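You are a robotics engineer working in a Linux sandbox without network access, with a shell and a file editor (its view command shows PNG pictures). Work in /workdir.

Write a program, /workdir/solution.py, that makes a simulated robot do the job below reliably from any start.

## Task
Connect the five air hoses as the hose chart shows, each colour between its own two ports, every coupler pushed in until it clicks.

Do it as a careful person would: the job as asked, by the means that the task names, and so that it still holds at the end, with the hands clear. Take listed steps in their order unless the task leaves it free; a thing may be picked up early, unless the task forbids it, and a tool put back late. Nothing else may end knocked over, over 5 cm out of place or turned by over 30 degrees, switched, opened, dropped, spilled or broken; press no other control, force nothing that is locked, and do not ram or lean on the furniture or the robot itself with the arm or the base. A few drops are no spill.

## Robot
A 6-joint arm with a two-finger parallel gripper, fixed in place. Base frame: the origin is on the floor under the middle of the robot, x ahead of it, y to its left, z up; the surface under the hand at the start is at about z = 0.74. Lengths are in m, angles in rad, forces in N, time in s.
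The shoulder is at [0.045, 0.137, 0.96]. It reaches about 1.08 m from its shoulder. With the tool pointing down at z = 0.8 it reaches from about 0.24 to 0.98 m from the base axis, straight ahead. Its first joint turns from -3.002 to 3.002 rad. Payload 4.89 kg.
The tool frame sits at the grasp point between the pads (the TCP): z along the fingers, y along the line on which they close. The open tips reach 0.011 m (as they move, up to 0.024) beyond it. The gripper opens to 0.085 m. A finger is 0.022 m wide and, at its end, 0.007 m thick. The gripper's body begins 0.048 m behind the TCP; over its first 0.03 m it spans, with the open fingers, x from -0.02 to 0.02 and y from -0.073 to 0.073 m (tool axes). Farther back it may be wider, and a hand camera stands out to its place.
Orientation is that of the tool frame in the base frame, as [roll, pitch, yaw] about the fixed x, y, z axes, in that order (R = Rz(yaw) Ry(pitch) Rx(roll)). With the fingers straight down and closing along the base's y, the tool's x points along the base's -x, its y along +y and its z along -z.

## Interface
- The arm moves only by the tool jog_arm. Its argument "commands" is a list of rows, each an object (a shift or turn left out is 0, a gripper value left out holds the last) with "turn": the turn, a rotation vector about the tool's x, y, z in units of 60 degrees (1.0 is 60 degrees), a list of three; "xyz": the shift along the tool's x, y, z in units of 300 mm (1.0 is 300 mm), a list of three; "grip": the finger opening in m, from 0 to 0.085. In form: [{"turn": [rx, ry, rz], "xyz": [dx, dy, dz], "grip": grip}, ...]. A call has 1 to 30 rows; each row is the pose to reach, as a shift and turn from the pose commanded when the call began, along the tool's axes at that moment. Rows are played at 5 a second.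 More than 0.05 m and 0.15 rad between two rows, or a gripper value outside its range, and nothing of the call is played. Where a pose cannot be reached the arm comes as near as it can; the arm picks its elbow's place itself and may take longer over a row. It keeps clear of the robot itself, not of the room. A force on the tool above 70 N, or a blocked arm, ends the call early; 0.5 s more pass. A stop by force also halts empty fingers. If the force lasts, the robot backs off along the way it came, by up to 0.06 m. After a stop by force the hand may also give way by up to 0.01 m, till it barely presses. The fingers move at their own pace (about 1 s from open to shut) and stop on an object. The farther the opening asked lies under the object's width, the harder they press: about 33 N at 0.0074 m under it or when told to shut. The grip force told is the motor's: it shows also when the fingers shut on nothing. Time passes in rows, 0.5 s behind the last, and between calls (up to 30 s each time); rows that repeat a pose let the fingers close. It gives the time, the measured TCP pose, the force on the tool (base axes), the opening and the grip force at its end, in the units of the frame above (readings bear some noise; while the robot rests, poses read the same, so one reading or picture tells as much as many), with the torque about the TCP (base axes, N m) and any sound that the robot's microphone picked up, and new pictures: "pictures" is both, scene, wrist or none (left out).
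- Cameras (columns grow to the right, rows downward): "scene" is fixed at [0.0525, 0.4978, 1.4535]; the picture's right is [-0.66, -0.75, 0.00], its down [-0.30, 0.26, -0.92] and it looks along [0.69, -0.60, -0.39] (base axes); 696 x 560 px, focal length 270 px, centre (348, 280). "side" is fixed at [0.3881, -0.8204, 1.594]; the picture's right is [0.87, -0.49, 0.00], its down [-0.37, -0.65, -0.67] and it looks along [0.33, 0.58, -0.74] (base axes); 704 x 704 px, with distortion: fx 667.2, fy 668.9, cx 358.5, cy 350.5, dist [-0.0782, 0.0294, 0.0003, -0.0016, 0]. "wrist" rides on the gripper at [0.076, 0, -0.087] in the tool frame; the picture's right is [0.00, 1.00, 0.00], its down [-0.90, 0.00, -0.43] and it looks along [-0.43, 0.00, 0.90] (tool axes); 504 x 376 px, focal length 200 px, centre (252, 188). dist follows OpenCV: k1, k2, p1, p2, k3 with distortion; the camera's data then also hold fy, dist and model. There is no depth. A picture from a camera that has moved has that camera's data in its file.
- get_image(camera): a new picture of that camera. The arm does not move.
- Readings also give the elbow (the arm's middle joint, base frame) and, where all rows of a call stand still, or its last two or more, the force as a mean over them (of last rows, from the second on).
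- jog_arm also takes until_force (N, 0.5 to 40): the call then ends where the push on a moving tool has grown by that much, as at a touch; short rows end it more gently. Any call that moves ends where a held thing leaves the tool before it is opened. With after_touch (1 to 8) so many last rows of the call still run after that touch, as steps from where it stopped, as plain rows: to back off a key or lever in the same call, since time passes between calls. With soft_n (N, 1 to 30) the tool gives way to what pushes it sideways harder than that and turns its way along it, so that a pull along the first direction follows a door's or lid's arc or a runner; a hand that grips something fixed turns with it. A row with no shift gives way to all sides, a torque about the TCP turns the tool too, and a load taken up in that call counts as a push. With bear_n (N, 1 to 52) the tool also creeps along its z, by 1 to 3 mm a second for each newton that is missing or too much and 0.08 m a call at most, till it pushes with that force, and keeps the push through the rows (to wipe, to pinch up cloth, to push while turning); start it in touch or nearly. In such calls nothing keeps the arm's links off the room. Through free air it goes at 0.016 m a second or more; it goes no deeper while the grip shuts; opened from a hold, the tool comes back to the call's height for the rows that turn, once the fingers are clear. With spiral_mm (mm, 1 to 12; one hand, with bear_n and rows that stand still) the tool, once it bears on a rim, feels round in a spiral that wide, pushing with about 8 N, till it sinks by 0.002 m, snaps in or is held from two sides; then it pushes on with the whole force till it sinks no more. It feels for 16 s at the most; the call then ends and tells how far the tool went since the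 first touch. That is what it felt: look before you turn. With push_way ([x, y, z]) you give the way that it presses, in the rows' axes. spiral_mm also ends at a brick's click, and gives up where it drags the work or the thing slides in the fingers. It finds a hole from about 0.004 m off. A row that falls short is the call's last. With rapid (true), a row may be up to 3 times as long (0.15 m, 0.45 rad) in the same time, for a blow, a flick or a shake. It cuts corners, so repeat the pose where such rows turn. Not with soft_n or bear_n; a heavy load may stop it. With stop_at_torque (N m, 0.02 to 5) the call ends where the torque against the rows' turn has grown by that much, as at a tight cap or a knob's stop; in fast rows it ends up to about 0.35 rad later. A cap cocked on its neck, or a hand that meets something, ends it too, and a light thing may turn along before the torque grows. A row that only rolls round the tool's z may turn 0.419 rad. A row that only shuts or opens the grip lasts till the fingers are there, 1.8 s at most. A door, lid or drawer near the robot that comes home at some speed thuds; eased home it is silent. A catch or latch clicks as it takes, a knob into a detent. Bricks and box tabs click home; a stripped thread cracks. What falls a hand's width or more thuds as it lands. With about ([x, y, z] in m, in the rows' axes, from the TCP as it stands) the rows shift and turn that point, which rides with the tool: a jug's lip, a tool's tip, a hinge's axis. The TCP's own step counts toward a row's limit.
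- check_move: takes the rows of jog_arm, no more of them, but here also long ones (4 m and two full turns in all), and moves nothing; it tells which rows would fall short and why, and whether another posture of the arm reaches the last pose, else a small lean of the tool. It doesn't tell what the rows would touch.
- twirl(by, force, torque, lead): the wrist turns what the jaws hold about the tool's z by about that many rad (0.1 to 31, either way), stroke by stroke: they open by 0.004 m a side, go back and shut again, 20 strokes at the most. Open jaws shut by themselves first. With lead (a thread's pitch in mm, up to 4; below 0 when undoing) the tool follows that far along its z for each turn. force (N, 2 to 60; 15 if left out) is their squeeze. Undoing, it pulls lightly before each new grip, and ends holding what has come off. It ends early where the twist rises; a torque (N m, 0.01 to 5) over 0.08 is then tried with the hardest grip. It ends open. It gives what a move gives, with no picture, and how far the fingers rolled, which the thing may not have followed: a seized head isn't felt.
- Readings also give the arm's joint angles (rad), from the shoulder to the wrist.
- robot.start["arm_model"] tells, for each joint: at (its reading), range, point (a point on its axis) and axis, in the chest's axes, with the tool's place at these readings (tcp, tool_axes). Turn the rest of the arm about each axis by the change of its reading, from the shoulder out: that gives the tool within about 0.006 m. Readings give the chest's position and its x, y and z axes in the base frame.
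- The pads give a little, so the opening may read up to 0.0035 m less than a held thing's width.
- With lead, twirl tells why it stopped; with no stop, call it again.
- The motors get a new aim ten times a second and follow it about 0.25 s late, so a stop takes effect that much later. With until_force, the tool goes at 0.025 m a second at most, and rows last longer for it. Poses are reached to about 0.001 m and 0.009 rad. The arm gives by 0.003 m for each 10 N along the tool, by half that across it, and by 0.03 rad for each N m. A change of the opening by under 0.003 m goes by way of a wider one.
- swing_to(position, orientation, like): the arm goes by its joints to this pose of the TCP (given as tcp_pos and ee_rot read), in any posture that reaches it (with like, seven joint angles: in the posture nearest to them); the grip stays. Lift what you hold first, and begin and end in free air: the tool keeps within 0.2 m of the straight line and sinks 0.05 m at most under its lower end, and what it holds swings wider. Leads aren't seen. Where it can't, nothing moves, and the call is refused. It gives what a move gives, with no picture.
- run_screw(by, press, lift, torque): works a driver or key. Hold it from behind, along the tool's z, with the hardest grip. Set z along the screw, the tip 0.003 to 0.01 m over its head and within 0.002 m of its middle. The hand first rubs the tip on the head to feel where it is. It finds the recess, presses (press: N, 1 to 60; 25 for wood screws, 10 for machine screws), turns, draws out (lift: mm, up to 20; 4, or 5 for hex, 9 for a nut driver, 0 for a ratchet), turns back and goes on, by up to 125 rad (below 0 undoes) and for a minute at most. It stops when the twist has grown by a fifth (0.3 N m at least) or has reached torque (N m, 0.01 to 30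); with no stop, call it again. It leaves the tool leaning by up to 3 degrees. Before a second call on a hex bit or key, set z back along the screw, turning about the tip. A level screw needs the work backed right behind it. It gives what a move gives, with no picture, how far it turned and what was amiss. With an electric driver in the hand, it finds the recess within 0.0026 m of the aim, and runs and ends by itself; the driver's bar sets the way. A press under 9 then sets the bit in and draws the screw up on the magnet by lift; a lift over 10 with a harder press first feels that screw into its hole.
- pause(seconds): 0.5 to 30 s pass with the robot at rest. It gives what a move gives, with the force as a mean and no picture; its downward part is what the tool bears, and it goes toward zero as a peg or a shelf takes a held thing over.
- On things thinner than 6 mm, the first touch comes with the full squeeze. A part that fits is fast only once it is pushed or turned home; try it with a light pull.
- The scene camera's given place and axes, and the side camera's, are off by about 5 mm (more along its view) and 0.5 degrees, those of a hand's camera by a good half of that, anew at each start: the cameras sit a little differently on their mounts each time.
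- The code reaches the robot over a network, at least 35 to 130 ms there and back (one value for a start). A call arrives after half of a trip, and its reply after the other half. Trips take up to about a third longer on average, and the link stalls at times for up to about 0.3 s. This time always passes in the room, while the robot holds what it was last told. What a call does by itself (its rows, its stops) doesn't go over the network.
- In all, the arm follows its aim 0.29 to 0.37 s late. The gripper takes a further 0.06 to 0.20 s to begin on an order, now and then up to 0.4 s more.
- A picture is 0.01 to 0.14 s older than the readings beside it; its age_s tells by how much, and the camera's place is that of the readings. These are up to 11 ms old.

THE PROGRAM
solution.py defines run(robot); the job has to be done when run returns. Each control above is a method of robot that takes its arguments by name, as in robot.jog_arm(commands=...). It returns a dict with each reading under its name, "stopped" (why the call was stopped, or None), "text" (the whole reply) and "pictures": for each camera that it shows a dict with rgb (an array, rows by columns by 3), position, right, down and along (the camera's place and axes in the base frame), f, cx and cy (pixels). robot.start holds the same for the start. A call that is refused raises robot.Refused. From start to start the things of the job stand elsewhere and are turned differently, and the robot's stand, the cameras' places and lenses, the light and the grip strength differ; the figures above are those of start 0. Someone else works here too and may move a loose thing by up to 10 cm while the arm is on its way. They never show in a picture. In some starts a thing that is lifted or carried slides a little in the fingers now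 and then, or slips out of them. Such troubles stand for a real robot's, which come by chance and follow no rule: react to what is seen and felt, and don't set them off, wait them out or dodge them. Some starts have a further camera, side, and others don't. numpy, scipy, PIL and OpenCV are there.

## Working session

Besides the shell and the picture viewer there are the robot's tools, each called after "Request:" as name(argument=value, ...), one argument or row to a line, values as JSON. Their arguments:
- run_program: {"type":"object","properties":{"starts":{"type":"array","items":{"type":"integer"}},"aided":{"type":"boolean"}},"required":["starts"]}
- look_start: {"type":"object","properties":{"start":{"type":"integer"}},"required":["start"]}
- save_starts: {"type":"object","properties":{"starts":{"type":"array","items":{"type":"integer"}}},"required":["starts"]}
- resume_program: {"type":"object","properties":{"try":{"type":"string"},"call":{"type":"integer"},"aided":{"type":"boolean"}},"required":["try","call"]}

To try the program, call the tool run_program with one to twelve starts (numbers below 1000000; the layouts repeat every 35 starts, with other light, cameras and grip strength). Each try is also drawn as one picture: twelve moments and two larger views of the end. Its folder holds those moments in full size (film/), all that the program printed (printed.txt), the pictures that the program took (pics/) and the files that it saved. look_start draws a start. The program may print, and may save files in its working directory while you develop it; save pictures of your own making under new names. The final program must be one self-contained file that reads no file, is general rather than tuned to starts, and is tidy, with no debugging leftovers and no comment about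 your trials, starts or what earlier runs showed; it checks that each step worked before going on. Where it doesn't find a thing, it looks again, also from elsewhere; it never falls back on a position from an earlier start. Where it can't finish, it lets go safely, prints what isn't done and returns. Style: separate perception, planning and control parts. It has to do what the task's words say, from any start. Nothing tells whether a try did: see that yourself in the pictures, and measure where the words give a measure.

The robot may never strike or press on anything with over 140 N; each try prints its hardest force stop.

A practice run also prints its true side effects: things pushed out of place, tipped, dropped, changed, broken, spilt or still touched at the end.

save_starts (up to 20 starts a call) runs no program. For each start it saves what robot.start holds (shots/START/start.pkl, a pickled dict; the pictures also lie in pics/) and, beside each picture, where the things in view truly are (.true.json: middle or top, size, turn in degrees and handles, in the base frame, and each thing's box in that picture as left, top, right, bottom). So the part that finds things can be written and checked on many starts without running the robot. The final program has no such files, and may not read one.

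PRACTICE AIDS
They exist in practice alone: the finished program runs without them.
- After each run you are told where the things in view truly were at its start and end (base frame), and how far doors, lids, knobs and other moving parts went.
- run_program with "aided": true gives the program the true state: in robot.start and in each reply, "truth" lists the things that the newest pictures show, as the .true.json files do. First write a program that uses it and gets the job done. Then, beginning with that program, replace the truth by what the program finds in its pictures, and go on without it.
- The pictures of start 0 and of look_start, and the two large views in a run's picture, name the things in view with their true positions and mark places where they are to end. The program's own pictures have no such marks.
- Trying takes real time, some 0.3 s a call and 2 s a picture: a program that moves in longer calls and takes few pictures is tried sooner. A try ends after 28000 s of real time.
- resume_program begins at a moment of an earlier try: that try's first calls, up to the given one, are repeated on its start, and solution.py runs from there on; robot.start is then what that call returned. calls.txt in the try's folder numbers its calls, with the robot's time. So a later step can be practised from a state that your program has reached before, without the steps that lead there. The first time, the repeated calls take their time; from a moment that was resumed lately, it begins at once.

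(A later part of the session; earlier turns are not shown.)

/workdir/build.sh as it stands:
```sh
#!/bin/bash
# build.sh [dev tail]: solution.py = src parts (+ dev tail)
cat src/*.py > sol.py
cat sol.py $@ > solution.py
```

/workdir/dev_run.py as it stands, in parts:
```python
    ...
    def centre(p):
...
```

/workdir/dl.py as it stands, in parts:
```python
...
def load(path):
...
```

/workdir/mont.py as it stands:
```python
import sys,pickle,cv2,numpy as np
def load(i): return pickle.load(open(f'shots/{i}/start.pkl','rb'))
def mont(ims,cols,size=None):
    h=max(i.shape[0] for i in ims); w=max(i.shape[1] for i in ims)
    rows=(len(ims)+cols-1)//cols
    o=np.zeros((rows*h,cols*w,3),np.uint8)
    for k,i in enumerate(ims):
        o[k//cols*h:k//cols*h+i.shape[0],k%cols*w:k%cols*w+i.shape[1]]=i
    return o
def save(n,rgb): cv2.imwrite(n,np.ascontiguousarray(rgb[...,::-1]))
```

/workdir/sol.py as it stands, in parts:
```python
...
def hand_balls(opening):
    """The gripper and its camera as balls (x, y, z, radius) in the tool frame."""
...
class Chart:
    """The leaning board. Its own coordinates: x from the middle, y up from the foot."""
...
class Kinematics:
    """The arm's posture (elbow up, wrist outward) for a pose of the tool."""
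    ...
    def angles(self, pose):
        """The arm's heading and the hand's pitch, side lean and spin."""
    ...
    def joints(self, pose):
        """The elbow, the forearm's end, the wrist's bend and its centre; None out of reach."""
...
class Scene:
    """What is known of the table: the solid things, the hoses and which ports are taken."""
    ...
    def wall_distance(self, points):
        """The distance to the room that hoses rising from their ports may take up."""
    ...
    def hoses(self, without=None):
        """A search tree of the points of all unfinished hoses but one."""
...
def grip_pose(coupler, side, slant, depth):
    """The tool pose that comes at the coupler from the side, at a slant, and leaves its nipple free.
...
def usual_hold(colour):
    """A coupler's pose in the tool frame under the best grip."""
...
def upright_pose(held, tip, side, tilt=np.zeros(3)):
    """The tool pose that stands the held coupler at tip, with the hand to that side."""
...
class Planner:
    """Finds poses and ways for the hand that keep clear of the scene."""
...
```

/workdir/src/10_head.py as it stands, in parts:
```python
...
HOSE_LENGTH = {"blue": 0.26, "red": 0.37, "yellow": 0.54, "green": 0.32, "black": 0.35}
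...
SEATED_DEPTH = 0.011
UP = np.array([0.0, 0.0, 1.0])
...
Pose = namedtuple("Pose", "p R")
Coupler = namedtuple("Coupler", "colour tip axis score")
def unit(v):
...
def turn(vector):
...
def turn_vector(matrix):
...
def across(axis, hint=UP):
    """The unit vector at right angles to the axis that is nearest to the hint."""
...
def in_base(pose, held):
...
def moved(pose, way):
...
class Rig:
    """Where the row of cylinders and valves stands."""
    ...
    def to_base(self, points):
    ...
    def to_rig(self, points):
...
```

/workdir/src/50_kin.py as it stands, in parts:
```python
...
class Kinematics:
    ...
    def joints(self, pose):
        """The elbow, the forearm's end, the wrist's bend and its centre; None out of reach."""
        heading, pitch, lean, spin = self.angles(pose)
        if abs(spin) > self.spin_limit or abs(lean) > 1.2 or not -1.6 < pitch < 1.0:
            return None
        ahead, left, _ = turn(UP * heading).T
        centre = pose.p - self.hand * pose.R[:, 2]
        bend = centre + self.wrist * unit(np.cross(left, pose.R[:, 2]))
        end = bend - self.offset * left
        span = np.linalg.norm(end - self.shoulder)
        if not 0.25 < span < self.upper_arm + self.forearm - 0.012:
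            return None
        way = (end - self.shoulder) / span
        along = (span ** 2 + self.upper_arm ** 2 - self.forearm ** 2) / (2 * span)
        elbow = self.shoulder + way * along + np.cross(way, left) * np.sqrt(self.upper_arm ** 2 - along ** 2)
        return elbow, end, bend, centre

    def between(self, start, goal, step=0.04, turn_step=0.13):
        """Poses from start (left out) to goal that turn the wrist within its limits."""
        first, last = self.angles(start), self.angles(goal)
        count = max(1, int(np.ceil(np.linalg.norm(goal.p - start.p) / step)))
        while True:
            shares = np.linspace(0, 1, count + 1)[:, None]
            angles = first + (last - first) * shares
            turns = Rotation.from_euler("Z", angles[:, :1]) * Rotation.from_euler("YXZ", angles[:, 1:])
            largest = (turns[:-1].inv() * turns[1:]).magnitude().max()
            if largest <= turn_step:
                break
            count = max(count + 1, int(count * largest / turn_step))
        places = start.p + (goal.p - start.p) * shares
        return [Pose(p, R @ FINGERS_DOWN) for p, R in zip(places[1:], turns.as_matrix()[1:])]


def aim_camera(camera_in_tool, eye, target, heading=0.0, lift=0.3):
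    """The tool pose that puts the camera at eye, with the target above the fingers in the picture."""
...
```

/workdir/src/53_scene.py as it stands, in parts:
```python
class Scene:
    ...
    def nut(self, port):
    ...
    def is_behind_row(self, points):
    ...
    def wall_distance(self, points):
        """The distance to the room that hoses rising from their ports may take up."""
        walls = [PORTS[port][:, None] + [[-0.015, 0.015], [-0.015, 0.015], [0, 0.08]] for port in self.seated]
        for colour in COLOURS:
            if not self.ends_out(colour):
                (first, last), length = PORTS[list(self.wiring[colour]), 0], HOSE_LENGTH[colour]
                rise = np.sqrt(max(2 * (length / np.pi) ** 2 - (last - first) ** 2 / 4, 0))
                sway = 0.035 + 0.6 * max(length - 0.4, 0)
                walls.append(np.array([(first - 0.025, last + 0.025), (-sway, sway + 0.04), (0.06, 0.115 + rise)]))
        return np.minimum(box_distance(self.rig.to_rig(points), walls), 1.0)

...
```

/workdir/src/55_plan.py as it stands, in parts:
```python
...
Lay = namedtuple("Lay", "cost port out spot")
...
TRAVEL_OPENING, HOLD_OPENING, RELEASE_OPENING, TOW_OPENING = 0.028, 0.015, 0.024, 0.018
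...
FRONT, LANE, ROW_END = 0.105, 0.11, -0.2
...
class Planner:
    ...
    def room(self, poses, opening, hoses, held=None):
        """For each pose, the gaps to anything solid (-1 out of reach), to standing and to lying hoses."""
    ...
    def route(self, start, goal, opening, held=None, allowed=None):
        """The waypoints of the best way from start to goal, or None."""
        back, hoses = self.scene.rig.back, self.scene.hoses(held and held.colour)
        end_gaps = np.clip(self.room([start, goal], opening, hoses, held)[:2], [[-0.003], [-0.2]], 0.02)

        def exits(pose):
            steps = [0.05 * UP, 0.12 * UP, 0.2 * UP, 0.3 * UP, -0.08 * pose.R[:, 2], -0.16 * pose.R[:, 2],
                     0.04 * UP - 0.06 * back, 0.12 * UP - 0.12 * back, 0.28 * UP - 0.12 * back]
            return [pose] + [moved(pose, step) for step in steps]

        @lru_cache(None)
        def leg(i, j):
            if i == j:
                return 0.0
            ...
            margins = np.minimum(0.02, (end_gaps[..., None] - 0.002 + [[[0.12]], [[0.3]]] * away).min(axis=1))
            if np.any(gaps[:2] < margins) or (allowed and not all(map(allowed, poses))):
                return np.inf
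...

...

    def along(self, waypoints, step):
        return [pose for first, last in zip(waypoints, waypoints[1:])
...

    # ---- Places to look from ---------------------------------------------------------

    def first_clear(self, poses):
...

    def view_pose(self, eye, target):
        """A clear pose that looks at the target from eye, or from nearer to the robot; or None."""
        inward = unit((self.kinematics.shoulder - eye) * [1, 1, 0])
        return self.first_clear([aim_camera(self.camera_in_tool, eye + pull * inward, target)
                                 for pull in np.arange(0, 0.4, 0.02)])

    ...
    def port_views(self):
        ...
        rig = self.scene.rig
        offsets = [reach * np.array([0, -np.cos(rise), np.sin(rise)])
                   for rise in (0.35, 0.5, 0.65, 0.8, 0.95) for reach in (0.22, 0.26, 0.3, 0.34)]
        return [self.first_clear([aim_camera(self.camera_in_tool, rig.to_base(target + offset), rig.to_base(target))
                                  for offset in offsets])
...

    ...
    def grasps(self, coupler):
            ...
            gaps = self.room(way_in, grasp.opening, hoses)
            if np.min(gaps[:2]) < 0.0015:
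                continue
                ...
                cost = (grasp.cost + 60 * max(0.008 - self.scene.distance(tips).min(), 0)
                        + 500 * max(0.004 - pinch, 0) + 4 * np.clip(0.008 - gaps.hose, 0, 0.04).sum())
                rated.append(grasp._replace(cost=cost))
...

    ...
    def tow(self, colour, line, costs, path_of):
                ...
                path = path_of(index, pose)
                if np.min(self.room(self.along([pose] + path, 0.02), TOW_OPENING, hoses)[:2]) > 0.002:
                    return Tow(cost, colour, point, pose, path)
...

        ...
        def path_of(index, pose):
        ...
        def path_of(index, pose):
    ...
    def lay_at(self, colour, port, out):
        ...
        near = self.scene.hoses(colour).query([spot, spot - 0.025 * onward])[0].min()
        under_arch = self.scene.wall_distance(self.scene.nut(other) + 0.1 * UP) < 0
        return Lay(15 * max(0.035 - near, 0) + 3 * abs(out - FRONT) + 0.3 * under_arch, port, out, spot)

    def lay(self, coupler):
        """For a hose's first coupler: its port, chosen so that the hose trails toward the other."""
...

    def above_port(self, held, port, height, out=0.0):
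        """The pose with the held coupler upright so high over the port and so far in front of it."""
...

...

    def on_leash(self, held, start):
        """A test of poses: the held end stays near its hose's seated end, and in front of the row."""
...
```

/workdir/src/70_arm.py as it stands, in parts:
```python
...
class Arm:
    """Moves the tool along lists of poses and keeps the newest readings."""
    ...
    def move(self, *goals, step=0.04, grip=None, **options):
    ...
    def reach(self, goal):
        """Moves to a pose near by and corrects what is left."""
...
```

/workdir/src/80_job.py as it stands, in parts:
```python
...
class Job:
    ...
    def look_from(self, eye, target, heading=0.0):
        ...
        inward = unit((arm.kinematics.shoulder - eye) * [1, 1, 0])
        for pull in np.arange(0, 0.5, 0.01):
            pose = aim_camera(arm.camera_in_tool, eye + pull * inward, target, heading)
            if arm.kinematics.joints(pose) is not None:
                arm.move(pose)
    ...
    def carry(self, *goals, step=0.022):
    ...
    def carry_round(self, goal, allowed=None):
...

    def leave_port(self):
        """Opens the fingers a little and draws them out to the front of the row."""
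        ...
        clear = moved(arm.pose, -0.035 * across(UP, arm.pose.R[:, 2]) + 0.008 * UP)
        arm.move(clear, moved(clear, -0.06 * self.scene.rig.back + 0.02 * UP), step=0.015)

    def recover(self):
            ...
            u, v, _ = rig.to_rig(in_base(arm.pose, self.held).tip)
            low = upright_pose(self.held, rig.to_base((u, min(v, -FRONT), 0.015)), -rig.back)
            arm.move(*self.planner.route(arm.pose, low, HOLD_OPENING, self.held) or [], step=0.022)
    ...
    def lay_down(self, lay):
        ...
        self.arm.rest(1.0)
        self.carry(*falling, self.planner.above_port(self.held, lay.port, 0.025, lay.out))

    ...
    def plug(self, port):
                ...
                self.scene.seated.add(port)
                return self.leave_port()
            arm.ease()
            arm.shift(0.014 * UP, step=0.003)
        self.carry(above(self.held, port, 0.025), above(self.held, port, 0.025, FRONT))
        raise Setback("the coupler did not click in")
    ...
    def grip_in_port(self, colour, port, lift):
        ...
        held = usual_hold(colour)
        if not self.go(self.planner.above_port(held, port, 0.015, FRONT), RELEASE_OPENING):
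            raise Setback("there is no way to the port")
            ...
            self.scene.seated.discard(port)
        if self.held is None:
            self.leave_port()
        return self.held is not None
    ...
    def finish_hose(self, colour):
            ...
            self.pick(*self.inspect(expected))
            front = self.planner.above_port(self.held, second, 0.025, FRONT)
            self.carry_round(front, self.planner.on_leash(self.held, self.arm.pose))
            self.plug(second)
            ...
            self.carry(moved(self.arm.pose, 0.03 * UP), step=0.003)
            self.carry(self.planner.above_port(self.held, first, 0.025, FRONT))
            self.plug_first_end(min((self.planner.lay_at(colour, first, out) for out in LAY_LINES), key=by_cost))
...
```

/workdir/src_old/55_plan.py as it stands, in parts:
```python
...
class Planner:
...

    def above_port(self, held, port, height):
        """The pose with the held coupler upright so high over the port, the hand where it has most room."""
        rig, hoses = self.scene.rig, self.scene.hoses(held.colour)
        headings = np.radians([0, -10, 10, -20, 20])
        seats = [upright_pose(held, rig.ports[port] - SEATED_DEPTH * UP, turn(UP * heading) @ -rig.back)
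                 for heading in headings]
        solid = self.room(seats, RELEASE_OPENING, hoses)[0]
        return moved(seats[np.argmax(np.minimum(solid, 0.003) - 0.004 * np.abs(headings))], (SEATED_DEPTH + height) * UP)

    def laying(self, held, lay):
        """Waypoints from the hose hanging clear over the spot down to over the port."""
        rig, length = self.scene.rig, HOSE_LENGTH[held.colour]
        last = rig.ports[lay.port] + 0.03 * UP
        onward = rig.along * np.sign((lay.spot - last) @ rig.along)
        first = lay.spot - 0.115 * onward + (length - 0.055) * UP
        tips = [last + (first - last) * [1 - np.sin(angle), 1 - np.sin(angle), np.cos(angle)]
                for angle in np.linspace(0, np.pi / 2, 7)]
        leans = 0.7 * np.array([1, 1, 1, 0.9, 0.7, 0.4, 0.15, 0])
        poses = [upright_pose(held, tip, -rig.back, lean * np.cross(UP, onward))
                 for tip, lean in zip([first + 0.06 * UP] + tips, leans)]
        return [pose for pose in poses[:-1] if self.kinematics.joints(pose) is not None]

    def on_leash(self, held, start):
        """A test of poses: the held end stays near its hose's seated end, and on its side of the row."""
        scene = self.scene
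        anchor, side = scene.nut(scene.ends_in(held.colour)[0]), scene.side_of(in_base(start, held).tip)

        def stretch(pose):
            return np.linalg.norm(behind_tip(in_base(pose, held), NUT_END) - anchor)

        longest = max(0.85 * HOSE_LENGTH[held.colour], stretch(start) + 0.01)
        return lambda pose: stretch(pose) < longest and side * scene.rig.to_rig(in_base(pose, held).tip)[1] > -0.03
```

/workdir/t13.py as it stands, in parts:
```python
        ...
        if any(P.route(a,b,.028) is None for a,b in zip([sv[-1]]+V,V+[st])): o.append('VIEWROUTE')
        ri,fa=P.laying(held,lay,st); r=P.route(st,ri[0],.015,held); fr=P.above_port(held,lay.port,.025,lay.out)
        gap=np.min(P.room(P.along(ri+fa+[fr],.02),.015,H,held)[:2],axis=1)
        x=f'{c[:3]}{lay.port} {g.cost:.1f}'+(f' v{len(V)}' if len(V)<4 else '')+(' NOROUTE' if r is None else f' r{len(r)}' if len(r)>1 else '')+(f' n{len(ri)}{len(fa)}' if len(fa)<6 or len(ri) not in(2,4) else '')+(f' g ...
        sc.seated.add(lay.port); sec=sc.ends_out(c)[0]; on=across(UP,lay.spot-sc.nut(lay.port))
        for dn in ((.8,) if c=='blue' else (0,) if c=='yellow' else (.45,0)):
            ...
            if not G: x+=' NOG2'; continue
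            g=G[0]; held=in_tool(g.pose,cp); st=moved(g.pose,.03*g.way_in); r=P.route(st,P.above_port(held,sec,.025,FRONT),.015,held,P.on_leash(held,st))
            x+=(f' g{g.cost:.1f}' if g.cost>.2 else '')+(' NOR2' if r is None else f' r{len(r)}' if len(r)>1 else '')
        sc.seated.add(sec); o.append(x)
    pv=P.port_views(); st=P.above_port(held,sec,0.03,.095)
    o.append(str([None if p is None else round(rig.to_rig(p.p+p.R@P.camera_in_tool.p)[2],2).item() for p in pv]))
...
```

```bash
cd /workdir && cat > t14.py <<'E'
from dl import *
L=pickle.load(open('lay.pkl','rb')); np.set_printoptions(suppress=True)
W=dict(blue=(2,3),red=(1,4),yellow=(0,6),green=(5,8),black=(7,9))
for s in (23,0):
    e=L[s]; rig=Rig(*e['rig']); sc=Scene(rig,Chart(*e['chart']),W); K=Kinematics(e['start']); P=Planner(K,None,sc); H=sc.hoses()
    print(s,np.degrees(rig.yaw).round(),K.shoulder.round(3),K.upper_arm,K.forearm,K.offset,K.wrist,K.hand)
    def span(pose):
        h=K.angles(pose)[0]; left=turn(UP*h)[:,1]; c=pose.p-K.hand*pose.R[:,2]; end=c+K.wrist*unit(np.cross(left,pose.R[:,2]))-K.offset*left
        return round(np.linalg.norm(end-K.shoulder),2).item()
    held=usual_hold('red')
    print([[span(upright_pose(held,rig.ports[p]+.025*UP-o*rig.back,-rig.back)) for p in range(10)] for o in (0,.105)])
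    sc.seated={2,3,5,8,7,9,1}
    on=across(UP,rig.along*.31-.105*rig.back)
    for dn in (0,.2,.45):
      cp=Coupler('red',rig.to_base((.42,-.105,.0075 if dn==0 else .003)),unit(on-dn*UP),1.)
      o=[]
      for sl in (32,50,60,70):
        pose=grip_pose(cp,across(cp.axis),np.radians(sl),.006); b=hand_balls(.028); el,end,bend,cen=K.joints(pose) or [np.zeros(3)]*4
        o.append((sl,round((sc.wall_distance(pose.p+b[:,:3]@pose.R.T)-b[:,3]).min(),3).item(),(sc.wall_distance(np.array([cen,bend,end]))-.055).round(2).tolist()))
      print(dn,o)
E
python3 t14.py
cat > dev_e3.py <<'E'

import pickle
def run(robot):
    arm=Arm(robot); K=arm.kinematics; held=usual_hold('red'); out=[]; first=True
    for y in (0.15,0.0,-0.15,-0.3,-0.45):
      for z in (0.82,0.95,1.1,1.3):
        for tl in (0,.7,-.7):
            P=[upright_pose(held,np.array([x,y,z]),np.array([-1.,0,0]),np.array([tl,0,0])) for x in np.arange(.7,.29,-.02)]
            p,R=arm.pose
            r=robot.check_move(commands=[{"xyz":(R.T@(q.p-p)/.3).tolist(),"turn":(turn_vector(R.T@q.R)/(np.pi/3)).tolist()} for q in P])
            out.append((y,z,tl,P,{k:v for k,v in r.items() if k!='pictures'}))
    pickle.dump(out,open('cm.pkl','wb'))
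E
./build.sh dev_e3.py
```

```text
23 -90.0 [0.06 0.   0.96] 0.4250102870309441 0.3920268976234718 0.13395622 0.09999098000000003 0.24201413000000005
[[0.23, 0.21, 0.22, 0.25, 0.27, 0.29, 0.31, 0.33, 0.39, 0.48], [0.13, 0.08, 0.1, 0.14, 0.17, 0.2, 0.23, 0.26, 0.33, 0.43]]
0 [(32, -0.036, [-0.05, 0.04, 0.08]), (50, -0.022, [-0.05, 0.04, 0.11]), (60, -0.017, [-0.03, 0.05, 0.13]), (70, -0.013, [-0.01, 0.06, 0.14])]
0.2 [(32, -0.027, [-0.05, 0.04, 0.1]), (50, -0.016, [-0.03, 0.05, 0.13]), (60, -0.012, [-0.01, 0.06, 0.14]), (70, -0.007, [0.0, 0.07, 0.16])]
0.45 [(32, -0.017, [-0.04, 0.04, 0.12]), (50, -0.01, [-0.0, 0.06, 0.15]), (60, -0.005, [0.01, 0.07, 0.17]), (70, -0.0, [0.02, 0.08, 0.18])]
0 -90.0 [0.06 0.   0.96] 0.4250307862760823 0.3920187485643843 0.13403624 0.10008042999999991 0.24209892000000002
[[0.39, 0.38, 0.4, 0.42, 0.44, 0.46, 0.48, 0.5, 0.54, 0.62], [0.28, 0.27, 0.29, 0.32, 0.34, 0.36, 0.39, 0.41, 0.47, 0.55]]
0 [(32, -0.036, [-0.05, 0.04, 0.08]), (50, -0.022, [-0.05, 0.04, 0.1]), (60, -0.017, [-0.03, 0.05, 0.12]), (70, -0.013, [-0.01, 0.06, 0.14])]
0.2 [(32, -0.027, [-0.05, 0.04, 0.1]), (50, -0.016, [-0.03, 0.05, 0.12]), (60, -0.012, [-0.01, 0.06, 0.14]), (70, -0.007, [0.0, 0.08, 0.16])]
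0.45 [(32, -0.017, [-0.04, 0.05, 0.12]), (50, -0.01, [-0.0, 0.07, 0.15]), (60, -0.005, [0.01, 0.08, 0.17]), (70, -0.0, [0.02, 0.09, 0.18])]
```

Request:
run_program(
  starts=[23],
  aided=true,
)

```text
start 23: the program crashed; ended at 10 s after 60 calls; force stops 0; side effects: none; picture: runs/011_start23/film.png
truly, at the start (base frame, m): blue hose middle [0.509, -0.104, 0.744]; blue coupler middle [0.496, 0.049, 0.747], turned -175.0 degrees; blue coupler middle [0.52, -0.258, 0.747], turned -175.0 degrees; red hose middle [0.737, -0.168, 0.746]; red coupler middle [0.765, 0.029, 0.747], turned 161.0 degrees; red coupler middle [0.815, -0.346, 0.747], turned 45.0 degrees; yellow hose middle [0.679, -0.265, 0.743]; yellow coupler middle [0.656, 0.028, 0.747], turned -178.0 degrees; yellow coupler middle [0.699, -0.558, 0.747], turned -177.0 degrees; green hose middle [0.476, -0.259, 0.744]; green coupler middle [0.442, -0.079, 0.747], turned -170.0 degrees; green coupler middle [0.507, -0.44, 0.747], turned -170.0 degrees; black hose middle [0.763, -0.308, 0.746]; black coupler middle [0.783, -0.11, 0.747], turned 176.0 degrees; black coupler middle [0.741, -0.505, 0.747], turned 168.0 degrees
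truly, at the end (base frame, m): blue hose middle [0.509, -0.104, 0.744]; blue coupler middle [0.496, 0.049, 0.747], turned -175.0 degrees; blue coupler middle [0.52, -0.258, 0.747], turned -175.0 degrees; red hose middle [0.737, -0.168, 0.746]; red coupler middle [0.765, 0.029, 0.747], turned 161.0 degrees; red coupler middle [0.815, -0.346, 0.747], turned 45.0 degrees; yellow hose middle [0.679, -0.265, 0.743]; yellow coupler middle [0.656, 0.028, 0.747], turned -178.0 degrees; yellow coupler middle [0.699, -0.558, 0.747], turned -177.0 degrees; green hose middle [0.476, -0.259, 0.744]; green coupler middle [0.442, -0.079, 0.747], turned -170.0 degrees; green coupler middle [0.507, -0.44, 0.747], turned -170.0 degrees; black hose middle [0.763, -0.308, 0.746]; black coupler middle [0.783, -0.11, 0.747], turned 176.0 degrees; black coupler middle [0.741, -0.505, 0.747], turned 168.0 degrees
Traceback (most recent call last):
  File "solution.py", line 1660, in run
    pickle.dump(out,open('cm.pkl','wb'))
    ~~~~~~~~~~~^^^^^^^^^^^^^^^^^^^^^^^^^
_pickle.PicklingError: Can't pickle <class '<run_path>.Pose'>: import of module '<run_path>' failed
```

```bash
cd /workdir && sed -i 's/out.append((y,z,tl,P,/out.append((y,z,tl,[tuple(q) for q in P],/' dev_e3.py && sed -i 's/np.arange(.7,.29,-.02)/np.arange(.66,.25,-.015)/' dev_e3.py && ./build.sh dev_e3.py
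```

```text
(no output)
```

Request:
run_program(
  starts=[23],
  aided=true,
)

```text
start 23: the program ran to its end; ended at 10 s after 60 calls; force stops 0; side effects: none; picture: runs/012_start23/film.png
truly, at the start (base frame, m): blue hose middle [0.509, -0.104, 0.744]; blue coupler middle [0.496, 0.049, 0.747], turned -175.0 degrees; blue coupler middle [0.52, -0.258, 0.747], turned -175.0 degrees; red hose middle [0.737, -0.168, 0.746]; red coupler middle [0.765, 0.029, 0.747], turned 161.0 degrees; red coupler middle [0.815, -0.346, 0.747], turned 45.0 degrees; yellow hose middle [0.679, -0.265, 0.743]; yellow coupler middle [0.656, 0.028, 0.747], turned -178.0 degrees; yellow coupler middle [0.699, -0.558, 0.747], turned -177.0 degrees; green hose middle [0.476, -0.259, 0.744]; green coupler middle [0.442, -0.079, 0.747], turned -170.0 degrees; green coupler middle [0.507, -0.44, 0.747], turned -170.0 degrees; black hose middle [0.763, -0.308, 0.746]; black coupler middle [0.783, -0.11, 0.747], turned 176.0 degrees; black coupler middle [0.741, -0.505, 0.747], turned 168.0 degrees
truly, at the end (base frame, m): blue hose middle [0.509, -0.104, 0.744]; blue coupler middle [0.496, 0.049, 0.747], turned -175.0 degrees; blue coupler middle [0.52, -0.258, 0.747], turned -175.0 degrees; red hose middle [0.737, -0.168, 0.746]; red coupler middle [0.765, 0.029, 0.747], turned 161.0 degrees; red coupler middle [0.815, -0.346, 0.747], turned 45.0 degrees; yellow hose middle [0.679, -0.265, 0.743]; yellow coupler middle [0.656, 0.028, 0.747], turned -178.0 degrees; yellow coupler middle [0.699, -0.558, 0.747], turned -177.0 degrees; green hose middle [0.476, -0.259, 0.744]; green coupler middle [0.442, -0.079, 0.747], turned -170.0 degrees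; green coupler middle [0.507, -0.44, 0.747], turned -170.0 degrees; black hose middle [0.763, -0.308, 0.746]; black coupler middle [0.783, -0.11, 0.747], turned 176.0 degrees; black coupler middle [0.741, -0.505, 0.747], turned 168.0 degrees
```

```bash
cd /workdir && python3 - <<'E'
import pickle,glob
O=pickle.load(open(sorted(glob.glob('runs/*_start23/cm.pkl'))[-1],'rb'))
for i in (12,13,20): print(O[i][:3],O[i][4]['text'][:700])
E
```

```text
(0.0, 0.82, 0) would fall short: row 11, 12, 13, 14, 15, 16, 17, 18, 19, 20, 21, 22, 23, 24, 25, 26, 27, 28 (row 11: the arm would meet the robot's body; short by 0.005 m and 0.0 rad; no clear posture reaches the last pose from here)
(0.0, 0.82, 0.7) would fall short: row 11, 12, 13, 14, 15, 16, 17, 18, 19, 20, 21, 22, 23, 24, 25, 26, 27, 28 (row 11: the arm would meet the robot's body; short by 0.006 m and 0.0 rad; no clear posture reaches the last pose from here)
(0.0, 1.1, -0.7) would fall short: row 25, 26, 27, 28 (row 25: the arm can't take that pose from this posture; short by 0.014 m and 0.0 rad; no clear posture reaches the last pose from here; it does with the tool turned by [-0.122, 0.052, -0.227] rad about the base axes)
```

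```bash
cd /workdir
cat > t15.py <<'E'
from dl import *
import re
np.set_printoptions(suppress=True)
O=pickle.load(open('runs/012_start23/cm.pkl','rb')); e=pickle.load(open('lay.pkl','rb'))[23]; K=Kinematics(e['start'])
def J(pose):
    h=K.angles(pose)[0]; left=turn(UP*h)[:,1]; c=pose.p-K.hand*pose.R[:,2]; b=c+K.wrist*unit(np.cross(left,pose.R[:,2])); end=b-K.offset*left
    return h,c,b,end
for y,z,tl,P,r in O:
    m=re.search(r'\(row (\d+): (.*?);',r['text'])
    if not m: continue
    q=Pose(*P[int(m[1])-1]); h,c,b,end=J(q)
    print(y,z,tl,f'x={.66-.015*(int(m[1])-1):.2f}',m[2][-12:],f'sp{np.linalg.norm(end-K.shoulder):.2f} rc{np.hypot(*(c-K.shoulder)[:2]):.2f} h{h:.1f} end',(end*100).round().astype(int))
E
python3 t15.py
```

```text
0.15 0.82 0 x=0.45 robot's body sp0.14 rc0.24 h0.1 end [19  1 93]
0.15 0.82 0.7 x=0.51 robot's body sp0.16 rc0.25 h-0.5 end [19 -6 89]
0.15 0.82 -0.7 x=0.30 robot's body sp0.14 rc0.27 h0.9 end [15 11 94]
0.15 0.95 0 x=0.42 robot's body sp0.15 rc0.22 h0.1 end [ 17   1 106]
0.15 0.95 0.7 x=0.50 robot's body sp0.14 rc0.23 h-0.5 end [ 17  -6 102]
0.15 0.95 -0.7 x=0.27 robot's body sp0.19 rc0.27 h1.0 end [ 13  12 109]
0.15 1.1 0.7 x=0.39 this posture sp0.34 rc0.13 h-1.4 end [  4   9 129]
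0.15 1.1 -0.7 x=0.41 robot's body sp0.30 rc0.31 h0.6 end [ 22  12 118]
0.15 1.3 0.7 x=0.39 this posture sp0.54 rc0.13 h-1.4 end [  4   9 149]
0.15 1.3 -0.7 x=0.42 robot's body sp0.47 rc0.31 h0.6 end [ 23  12 138]
0.0 0.82 0 x=0.51 robot's body sp0.14 rc0.25 h-0.6 end [18 -7 94]
0.0 0.82 0.7 x=0.51 robot's body sp0.14 rc0.28 h-1.0 end [ 14 -12  94]
0.0 0.82 -0.7 x=0.47 robot's body sp0.16 rc0.24 h-0.1 end [20 -1 88]
0.0 0.95 0 x=0.47 robot's body sp0.14 rc0.20 h-0.7 end [ 12  -5 107]
0.0 0.95 0.7 x=0.42 robot's body sp0.19 rc0.20 h-1.4 end [  7  -6 114]
0.0 0.95 -0.7 x=0.45 robot's body sp0.14 rc0.22 h-0.1 end [ 19  -1 101]
0.0 1.1 0 x=0.39 this posture sp0.34 rc0.13 h-1.6 end [  5  10 129]
0.0 1.1 0.7 x=0.32 robot's body sp0.37 rc0.13 h-2.7 end [ 10   2 133]
0.0 1.1 -0.7 x=0.30 this posture sp0.20 rc0.13 h-0.3 end [  1   1 116]
0.0 1.3 0 x=0.39 this posture sp0.54 rc0.13 h-1.6 end [  5  10 149]
0.0 1.3 0.7 x=0.38 robot's body sp0.56 rc0.17 h-1.8 end [  5  -3 152]
0.0 1.3 -0.7 x=0.30 this posture sp0.40 rc0.13 h-0.3 end [  1   1 136]
-0.15 0.82 0 x=0.48 robot's body sp0.14 rc0.26 h-1.1 end [ 12 -13  96]
-0.15 0.82 0.7 x=0.29 robot's body sp0.20 rc0.27 h-2.0 end [ -1 -16 105]
-0.15 0.82 -0.7 x=0.50 robot's body sp0.16 rc0.23 h-0.7 end [17 -9 88]
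-0.15 0.95 0 x=0.35 robot's body sp0.22 rc0.17 h-2.0 end [  5  -1 118]
-0.15 0.95 0.7 x=0.30 robot's body sp0.28 rc0.27 h-1.9 end [ -1 -17 117]
-0.15 0.95 -0.7 x=0.48 robot's body sp0.13 rc0.22 h-0.8 end [ 15  -9 101]
-0.15 1.1 0.7 x=0.30 robot's body sp0.41 rc0.27 h-1.9 end [ -1 -17 132]
-0.15 1.1 -0.7 x=0.39 this posture sp0.26 rc0.13 h-1.8 end [  8   9 120]
-0.15 1.3 0.7 x=0.39 robot's body sp0.58 rc0.30 h-1.6 end [  6 -19 151]
-0.15 1.3 -0.7 x=0.38 this posture sp0.45 rc0.12 h-1.8 end [  7   9 140]
-0.3 0.82 0 x=0.29 robot's body sp0.20 rc0.30 h-2.0 end [ -1 -17 105]
-0.3 0.82 -0.7 x=0.44 robot's body sp0.16 rc0.25 h-1.4 end [  9 -14  89]
-0.3 0.95 0 x=0.29 robot's body sp0.28 rc0.30 h-2.0 end [ -1 -17 118]
-0.3 0.95 -0.7 x=0.42 robot's body sp0.14 rc0.24 h-1.4 end [  8 -13 102]
-0.3 1.1 0 x=0.29 robot's body sp0.41 rc0.30 h-2.0 end [ -1 -17 133]
-0.3 1.1 -0.7 x=0.26 he shoulder) sp0.34 rc0.18 h-2.5 end [  3  -2 130]
-0.3 1.3 0 x=0.38 robot's body sp0.57 rc0.32 h-1.6 end [  5 -19 150]
-0.3 1.3 0.7 x=0.38 robot's body sp0.65 rc0.44 h-1.6 end [  4 -34 151]
-0.3 1.3 -0.7 x=0.26 robot's body sp0.54 rc0.18 h-2.5 end [  3  -2 150]
-0.45 0.82 -0.7 x=0.30 robot's body sp0.21 rc0.33 h-1.9 end [  0 -20  93]
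-0.45 0.95 -0.7 x=0.29 robot's body sp0.23 rc0.33 h-1.9 end [ -1 -19 107]
-0.45 1.1 -0.7 x=0.29 robot's body sp0.33 rc0.33 h-1.9 end [ -1 -19 122]
-0.45 1.3 0 x=0.36 robot's body sp0.64 rc0.46 h-1.7 end [  3 -34 150]
-0.45 1.3 -0.7 x=0.29 robot's body sp0.50 rc0.33 h-1.9 end [ -1 -19 142]
```

```bash
cd /workdir
python3 - <<'E'
s=open('src/50_kin.py').read()
s=s.replace("if not 0.25 < span < self.upper_arm + self.forearm - 0.012:","if not 0.165 < span < self.upper_arm + self.forearm - 0.012 or centre[0] < self.shoulder[0] + 0.19:")
s=s.replace('''    def between(self''','''    def reaches(self, pose):
        return self.joints(pose) is not None

    def along(self, waypoints, step=0.02):
        return [pose for first, last in zip(waypoints, waypoints[1:]) for pose in self.between(first, last, step)]

    def between(self''')
open('src/50_kin.py','w').write(s)

s=open('src/53_scene.py').read()
s=s.replace("sway = 0.035 + 0.6 * max(length - 0.4, 0)","sway = 0.015 + 0.7 * max(length - 0.4, 0)").replace("(-sway, sway + 0.04)","(-sway, sway + 0.06)")
open('src/53_scene.py','w').write(s)

s=open('src/55_plan.py').read()
s=s.replace('''            if np.any(gaps[:2] < margins) or (allowed and not all(map(allowed, poses))):''','''            blocked = np.any(gaps[:2] < margins, axis=0) & ((away[0] > 0.05) | self.kinematics.reaches(start))
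            if blocked.any() or (allowed and not all(map(allowed, poses))):''')
a=s.index("    def along(self"); b=s.index("    # ---- Places to look from")
s=s[:a]+s[b:]
s=s.replace("self.along([pose] + path, 0.02)","self.kinematics.along([pose] + path)")
s=s.replace('''from eye, or from nearer to the robot; or None."""''','''from eye, or from as near to it as it can; or None."""''')
s=s.replace("for pull in np.arange(0, 0.4, 0.02)])","for pull in sorted(np.arange(-0.2, 0.4, 0.02), key=abs)])")
a=s.index("        offsets = [reach * np.array([0, -np.cos(rise)"); b=s.index("        return [self.first_clear([aim_camera(self.camera_in_tool, rig.to_base(target + offset)")
s=s[:a]+'''        offsets = [turn(UP * around) @ [0, -np.cos(rise), np.sin(rise)] * reach for rise, reach, around
                   in product((0.35, 0.55, 0.75, 0.95), (0.22, 0.27, 0.33), (0, 0.45, -0.45, 0.8, -0.8))]
'''+s[b:]
s=s.replace("if np.min(gaps[:2]) < 0.0015:","if gaps.solid.min() < 0.0015 or gaps.wall.min() < -0.008:")
s=s.replace("+ 500 * max(0.004 - pinch, 0) + 4","+ 20 * max(0.01 - gaps.wall.min(), 0)\n                        + 500 * max(0.004 - pinch, 0) + 4")
s=s.replace('''        under_arch = self.scene.wall_distance(self.scene.nut(other) + 0.1 * UP) < 0
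        return Lay(15 * max(0.035 - near, 0) + 3 * abs(out - FRONT) + 0.3 * under_arch, port, out, spot)''','''        hemmed = self.scene.wall_distance(spot - 0.08 * onward + 0.15 * UP)
        under_arch = self.scene.wall_distance(self.scene.nut(other) + 0.1 * UP) < 0
        cost = 15 * max(0.035 - near, 0) + 3 * (out - FRONT) + 6 * max(0.12 - hemmed, 0) + 0.3 * under_arch
        return Lay(cost, port, out, spot)''')
a=s.index("    def above_port(self"); b=s.index("    def on_leash(")
s=s[:a]+'''    def above_port(self, held, port, height):
        """The pose with the held coupler upright so high over the port, the hand where it has most room."""
        rig, hoses = self.scene.rig, self.scene.hoses(held.colour)
        headings = np.radians([0, -10, 10, -20, 20])
        seats = [upright_pose(held, rig.ports[port] - SEATED_DEPTH * UP, turn(UP * heading) @ -rig.back)
                 for heading in headings]
        gaps = self.room(seats, RELEASE_OPENING, hoses).solid
        seat = seats[np.argmax(np.minimum(gaps, 0.003) - 0.004 * np.abs(headings))]
        return moved(seat, (SEATED_DEPTH + height) * UP)

    def from_best_side(self, held, port, path_of):
        """The path (by the side the hand is on) that leads on to the port with the least out of reach."""
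        scene, above, best = self.scene, self.above_port(held, port, 0.014), (np.inf, None)
        away = UP * np.sign(2 * port - sum(scene.wiring[held.colour]))
        for heading in (0, 0.3, 0.6, -0.3, 0.9, -0.6, 1.2, -0.9):
            path = path_of(turn(away * heading) @ -scene.rig.back)
            misses = sum(not self.kinematics.reaches(pose) for pose in path[:1] + self.kinematics.along(path + [above]))
            best = min(best, (misses, path), key=lambda option: option[0])
            if misses == 0:
                break
        return best[1]

    def before_port(self, held, port):
        """The pose from which the held coupler is brought in under the standing hoses."""
        tip = self.scene.rig.ports[port] + 0.025 * UP - FRONT * self.scene.rig.back
        return self.from_best_side(held, port, lambda side: [upright_pose(held, tip, side)])[0]

    def laying(self, held, lay, start):
        """Waypoints up from start till the hose hangs over its spot, and from there down to before the port."""
        rig, length = self.scene.rig, HOSE_LENGTH[held.colour]
        last = rig.ports[lay.port] + 0.025 * UP - lay.out * rig.back
        onward = rig.along * np.sign((lay.spot - last) @ rig.along)
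        first = lay.spot - 0.115 * onward + (length - 0.055) * UP
        u, v, _ = rig.to_rig(in_base(start, held).tip)
        places = [(u, v)]
        if self.scene.is_behind_row(start.p) or u < 0:
            places += [(min(u, ROW_END), v), (min(u, ROW_END), -lay.out)]
        tips = [rig.to_base((*place, length + 0.04)) for place in places] + [first + 0.09 * UP]
        tips += [last + (first - last) * [1 - np.sin(angle), 1 - np.sin(angle), np.cos(angle)]
                 for angle in np.linspace(0, np.pi / 2, 7)]
        leans = 0.7 * np.r_[np.ones(len(places) + 3), 0.9, 0.7, 0.4, 0.15, 0]
        path = self.from_best_side(held, lay.port, lambda side: [
            upright_pose(held, tip, side, lean * np.cross(UP, onward)) for tip, lean in zip(tips, leans)])
        return [list(filter(self.kinematics.reaches, part)) for part in (path[:-7], path[-7:])]

'''+s[b:]
open('src/55_plan.py','w').write(s)

s=open('src/80_job.py').read()
s=s.replace("if arm.kinematics.joints(pose) is not None:","if arm.kinematics.reaches(pose):")
s=s.replace("for pull in np.arange(0, 0.5, 0.01):","for pull in sorted(np.arange(-0.2, 0.5, 0.01), key=abs):")
s=s.replace('''    def leave_port(self):''','''    def leave_port(self, held, port):''')
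s=s.replace('''        arm.move(clear, moved(clear, -0.06 * self.scene.rig.back + 0.02 * UP), step=0.015)''','''        arm.move(clear, self.planner.before_port(held, port), step=0.015)''')
s=s.replace("self.carry(*falling, self.planner.above_port(self.held, lay.port, 0.025, lay.out))","self.carry(*falling)")
s=s.replace("return self.leave_port()","return self.leave_port(self.held, port)")
s=s.replace("above(self.held, port, 0.025, FRONT))","self.planner.before_port(self.held, port))")
s=s.replace("self.planner.above_port(held, port, 0.015, FRONT)","self.planner.before_port(held, port)")
s=s.replace('''        if self.held is None:
            self.leave_port()''','''        if self.held is None:
            self.leave_port(held, port)''')
s=s.replace('''            front = self.planner.above_port(self.held, second, 0.025, FRONT)
            self.carry_round(front, self''','''            self.carry_round(self.planner.before_port(self.held, second), self''')
s=s.replace("self.planner.above_port(self.held, first, 0.025, FRONT)","self.planner.before_port(self.held, first)")
s=s.replace("                        self.leave_port()","                        self.leave_port(self.held, port)")
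s=s.replace("u, min(v, -FRONT), 0.015)), -rig.back)","u, min(v, -FRONT), 0.015)), -across(UP, arm.pose.R[:, 2]))")
open('src/80_job.py','w').write(s)

s=open('t13.py').read()
s=s.replace("; fr=P.above_port(held,lay.port,.025,lay.out)","; fr=P.above_port(held,lay.port,.014); PATHS+=[(s,c,[st]+(r or [])+ri[1:]+fa+[fr]),(s,c+'v',[sv[-1]]+V)]").replace("P.along(ri+fa+[fr],.02)","P.kinematics.along(ri+fa)").replace("len(fa)<6","len(fa)<7")
s=s.replace("P.above_port(held,sec,.025,FRONT),.015,held,P.on_leash(held,st))","P.before_port(held,sec),.015,held,P.on_leash(held,st)); PATHS.append((s,c+'2',[st]+(r or [])+[P.above_port(held,sec,.014)]))").replace("st=P.above_port(held,sec,0.03,.095)","st=P.before_port(held,sec); PATHS+=[(s,'pv',[p]) for p in pv if p]+[(s,'sv',sv)]")
s=s.replace("W=dict(","PATHS=[]; W=dict(").replace("x=f'{c[:3]}{lay.port} {g.cost:.1f}'","x=f'{c[:3]}{lay.port}/{lay.out} {g.cost:.1f}'").replace("[::2]","[::3]").replace("on=across(UP,lay.spot-sc.nut(lay.port))","on=across(UP,lay.spot-sc.nut(lay.port))")
s+="pickle.dump([(s,c,[tuple(q) for q in p]) for s,c,p in PATHS],open('paths.pkl','wb'))\n"
open('t13.py','w').write(s)
E
./build.sh; python3 t13.py
```

```text
23|[0.57 0.12]|blu2/0.105 0.0|gre8/0.135 0.0|bla7/0.105 0.0|red1/0.135 0.0 g0.2|yel6/0.105 0.1 g0.3|[0.17, None, 0.17, 0.15]|PVROUTE|9s
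6|[0.58 0.14]|blu2/0.105 0.0|gre8/0.135 0.0|bla7/0.105 0.0|red1/0.135 0.0 g0.2|yel6/0.105 0.1 g0.3|[0.17, None, 0.17, 0.15]|PVROUTE|13s
24|[0.63 0.13]|blu2/0.105 0.0|gre8/0.135 0.0|bla7/0.105 0.0|red1/0.135 0.0 g0.2|yel6/0.105 0.1 g0.3|[0.17, 0.19, 0.17, 0.15]|12s
2|[0.67 0.17]|blu2/0.105 0.0|gre8/0.135 0.0|bla7/0.105 0.0|red1/0.135 0.0 g0.2|yel6/0.105 0.1 g0.3|[0.17, 0.19, 0.17, 0.15]|9s
30|[0.67 0.18]|blu2/0.105 0.0|gre8/0.135 0.0|bla7/0.105 0.0|red1/0.135 0.0 g0.2|yel6/0.105 0.1 g0.3|[0.17, 0.19, 0.17, 0.15]|8s
29|[0.68 0.02]|blu2/0.105 0.0|gre8/0.135 0.0|bla7/0.105 0.0|red1/0.135 0.0 g0.2|yel6/0.105 0.1 g0.3|[0.17, 0.19, 0.17, 0.15]|8s
9|[0.68 0.11]|blu2/0.105 0.0|gre8/0.135 0.0|bla7/0.105 0.0|red1/0.135 0.0 g0.2|yel6/0.105 0.1 g0.3|[0.17, 0.19, 0.17, 0.15]|8s
31|[0.72 0.07]|blu2/0.105 0.0|gre8/0.135 0.0|bla7/0.105 0.0|red1/0.135 0.0 g0.2|yel6/0.105 0.1 g0.3|[0.17, 0.19, 0.17, 0.15]|8s
15|[0.72 0.06]|blu2/0.105 0.0|gre8/0.135 0.0|bla7/0.105 0.0|red1/0.135 0.0 g0.2|yel6/0.105 0.1 g0.3|[0.17, 0.19, 0.17, 0.15]|8s
14|[0.73 0.11]|blu2/0.105 0.0|gre8/0.135 0.0|bla7/0.105 0.0|red1/0.135 0.0 g0.2|yel6/0.105 0.1 g0.3|[0.17, 0.19, 0.17, 0.15]|8s
27|[0.73 0.06]|blu2/0.105 0.0|gre8/0.135 0.0|bla7/0.105 0.0|red1/0.135 0.0 g0.2|yel6/0.105 0.1 g0.3|[0.17, 0.19, 0.17, 0.15]|8s
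10|[0.77 0.18]|blu2/0.105 0.0|gre8/0.135 0.0|bla7/0.105 0.0|red1/0.135 0.0 g0.2|yel6/0.105 0.1 g0.3|[0.17, 0.19, 0.17, 0.15]|8s
```

```bash
cd /workdir && python3 - <<'E'
s=open('src/55_plan.py').read()
s=s.replace('''back, hoses = self.scene.rig.back, self.scene.hoses(held and held.colour)''','''(along, back, _), hoses = self.scene.rig.axes.T, self.scene.hoses(held and held.colour)''')
s=s.replace('''0.28 * UP - 0.12 * back]''','''0.28 * UP - 0.12 * back,
                     0.06 * UP - 0.1 * along, 0.06 * UP + 0.1 * along, 0.25 * UP - 0.12 * along]''')
s=s.replace("product((0.35, 0.55, 0.75, 0.95), (0.22, 0.27, 0.33)","product((0.35, 0.55, 0.75, 1.0), (0.22, 0.28, 0.35)")
open('src/55_plan.py','w').write(s)
import re
O=open('t13.py').read()
E
./build.sh; python3 t13.py 23 19 24 29 10 | cut -c1-12,120-; python3 - <<'E'
import pickle,numpy as np
P=pickle.load(open('/workdir/paths.pkl','rb'))
src='\nPATHS='+repr([(s,c,[(np.round(p,4).tolist(),np.round(R,6).tolist()) for p,R in path]) for s,c,path in P])+'''
def run(robot):
    arm=Arm(robot); K=arm.kinematics; F=open('log.txt','w'); n=0
    for s,c,path in PATHS:
        P=[Pose(np.array(p),np.array(R)) for p,R in path]; step=.04
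        while True:
            Q=K.along([arm.pose]+P[:1],.3)[::3]+P[:1]; k=len(Q); A=K.along(P,.03); Q+=[A[i] for i in np.unique(np.linspace(0,len(A)-1,30-k).round().astype(int))] if A else []
            break
        p,R=arm.pose
        try: r=robot.check_move(commands=[{"xyz":(R.T@(q.p-p)/.3).tolist(),"turn":(turn_vector(R.T@q.R)/(np.pi/3)).tolist()} for q in Q])['text']
        except robot.Refused as e: r='REF short '+str(e)
        n+=1
        if 'short' in r: print(s,c,k,len(Q),r[:170],file=F)
    print(n,file=F)
'''
open('/workdir/dev_e4.py','w').write(src)
E
./build.sh dev_e4.py
```

```text
23|[0.57 0.10.15]|12s
19|[0.57 0.10.15]|11s
24|[0.63 0.1.15]|11s
29|[0.68 0.0.15]|18s
10|[0.77 0.1.15]|15s
```

Request:
run_program(
  starts=[23],
)

```text
start 23: the program ran to its end; ended at 20 s after 115 calls; force stops 0; side effects: none; picture: runs/013_start23/film.png
truly, at the start (base frame, m): blue hose middle [0.509, -0.104, 0.744]; blue coupler middle [0.496, 0.049, 0.747], turned -175.0 degrees; blue coupler middle [0.52, -0.258, 0.747], turned -175.0 degrees; red hose middle [0.737, -0.168, 0.746]; red coupler middle [0.765, 0.029, 0.747], turned 161.0 degrees; red coupler middle [0.815, -0.346, 0.747], turned 45.0 degrees; yellow hose middle [0.679, -0.265, 0.743]; yellow coupler middle [0.656, 0.028, 0.747], turned -178.0 degrees; yellow coupler middle [0.699, -0.558, 0.747], turned -177.0 degrees; green hose middle [0.476, -0.259, 0.744]; green coupler middle [0.442, -0.079, 0.747], turned -170.0 degrees; green coupler middle [0.507, -0.44, 0.747], turned -170.0 degrees; black hose middle [0.763, -0.308, 0.746]; black coupler middle [0.783, -0.11, 0.747], turned 176.0 degrees; black coupler middle [0.741, -0.505, 0.747], turned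 168.0 degrees
truly, at the end (base frame, m): blue hose middle [0.509, -0.104, 0.744]; blue coupler middle [0.496, 0.049, 0.747], turned -175.0 degrees; blue coupler middle [0.52, -0.258, 0.747], turned -175.0 degrees; red hose middle [0.737, -0.168, 0.746]; red coupler middle [0.765, 0.029, 0.747], turned 161.0 degrees; red coupler middle [0.815, -0.346, 0.747], turned 45.0 degrees; yellow hose middle [0.679, -0.265, 0.743]; yellow coupler middle [0.656, 0.028, 0.747], turned -178.0 degrees; yellow coupler middle [0.699, -0.558, 0.747], turned -177.0 degrees; green hose middle [0.476, -0.259, 0.744]; green coupler middle [0.442, -0.079, 0.747], turned -170.0 degrees; green coupler middle [0.507, -0.44, 0.747], turned -170.0 degrees; black hose middle [0.763, -0.308, 0.746]; black coupler middle [0.783, -0.11, 0.747], turned 176.0 degrees; black coupler middle [0.741, -0.505, 0.747], turned 168.0 degrees
```

```bash
cd /workdir && cut -c1-190 runs/013_start23/log.txt | head -30
```

```text
23 pv 5 5 would fall short: row 4, 5 (row 4: the arm would meet the robot's body; short by 0.019 m and 0.14 rad; no clear posture reaches the last pose from here; it does with the 
19 pv 5 5 would fall short: row 4, 5 (row 4: the arm would meet the robot's body; short by 0.02 m and 0.157 rad; no clear posture reaches the last pose from here; it does with the 
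24 pv 5 5 would fall short: row 4, 5 (row 4: the arm would meet the robot's body; short by 0.013 m and 0.105 rad; no clear posture reaches the last pose from here; it does with the
115
```

```bash
cd /workdir; python3 - <<'E'
from dl import *
np.set_printoptions(suppress=True)
P=pickle.load(open('/workdir/paths.pkl','rb')); K=Kinematics(pickle.load(open('lay.pkl','rb'))[23]['start'])
for s,c,p in P:
    if c=='pv' and s in (23,24,29): q=Pose(*p[0]); el,end,b,cen=K.joints(q); print(s,K.angles(q).round(2),cen.round(2),end.round(2),round(np.linalg.norm(end-K.shoulder),2))
A=np.array([K.angles(Pose(*q)) for s,c,p in P if c!='pv' for q in p]); print(A.min(0).round(2),A.max(0).round(2))
E
```

```text
23 [ 0.64 -0.07 -1.11 -0.73] [0.35 0.39 1.03] [0.35 0.22 1.02] 0.37
23 [-1.05 -0.37  0.58  0.94] [ 0.28 -0.11  1.22] [ 0.11 -0.09  1.19] 0.25
23 [-1.43  0.62  0.96  1.85] [ 0.26 -0.47  1.04] [ 0.12 -0.41  1.1 ] 0.44
23 [-1.42 -0.26  1.06  1.27] [ 0.27 -0.46  1.03] [ 0.12 -0.38  1.01] 0.39
24 [ 0.59 -0.17 -1.11 -0.62] [0.41 0.39 1.03] [0.4  0.23 1.01] 0.42
24 [-1.38  0.56  0.99  1.77] [ 0.26 -0.32  1.07] [ 0.11 -0.26  1.12] 0.31
24 [-1.32  0.47  1.02  1.67] [ 0.32 -0.46  1.04] [ 0.17 -0.41  1.09] 0.44
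24 [-1.3  -0.45  1.01  1.05] [ 0.32 -0.45  1.03] [ 0.17 -0.4   0.99] 0.41
29 [ 0.36 -0.54 -1.03 -0.18] [0.47 0.3  1.03] [0.43 0.14 0.98] 0.4
29 [-1.32  0.46  1.03  1.66] [ 0.31 -0.42  1.07] [ 0.15 -0.37  1.11] 0.41
29 [-1.28  0.41  1.04  1.6 ] [ 0.36 -0.56  1.04] [ 0.21 -0.51  1.08] 0.55
29 [-1.27 -0.5   1.    0.99] [ 0.37 -0.55  1.03] [ 0.22 -0.5   0.98] 0.53
[-1.46 -1.17 -0.99 -1.73] [0.79 0.76 1.06 2.73]
```

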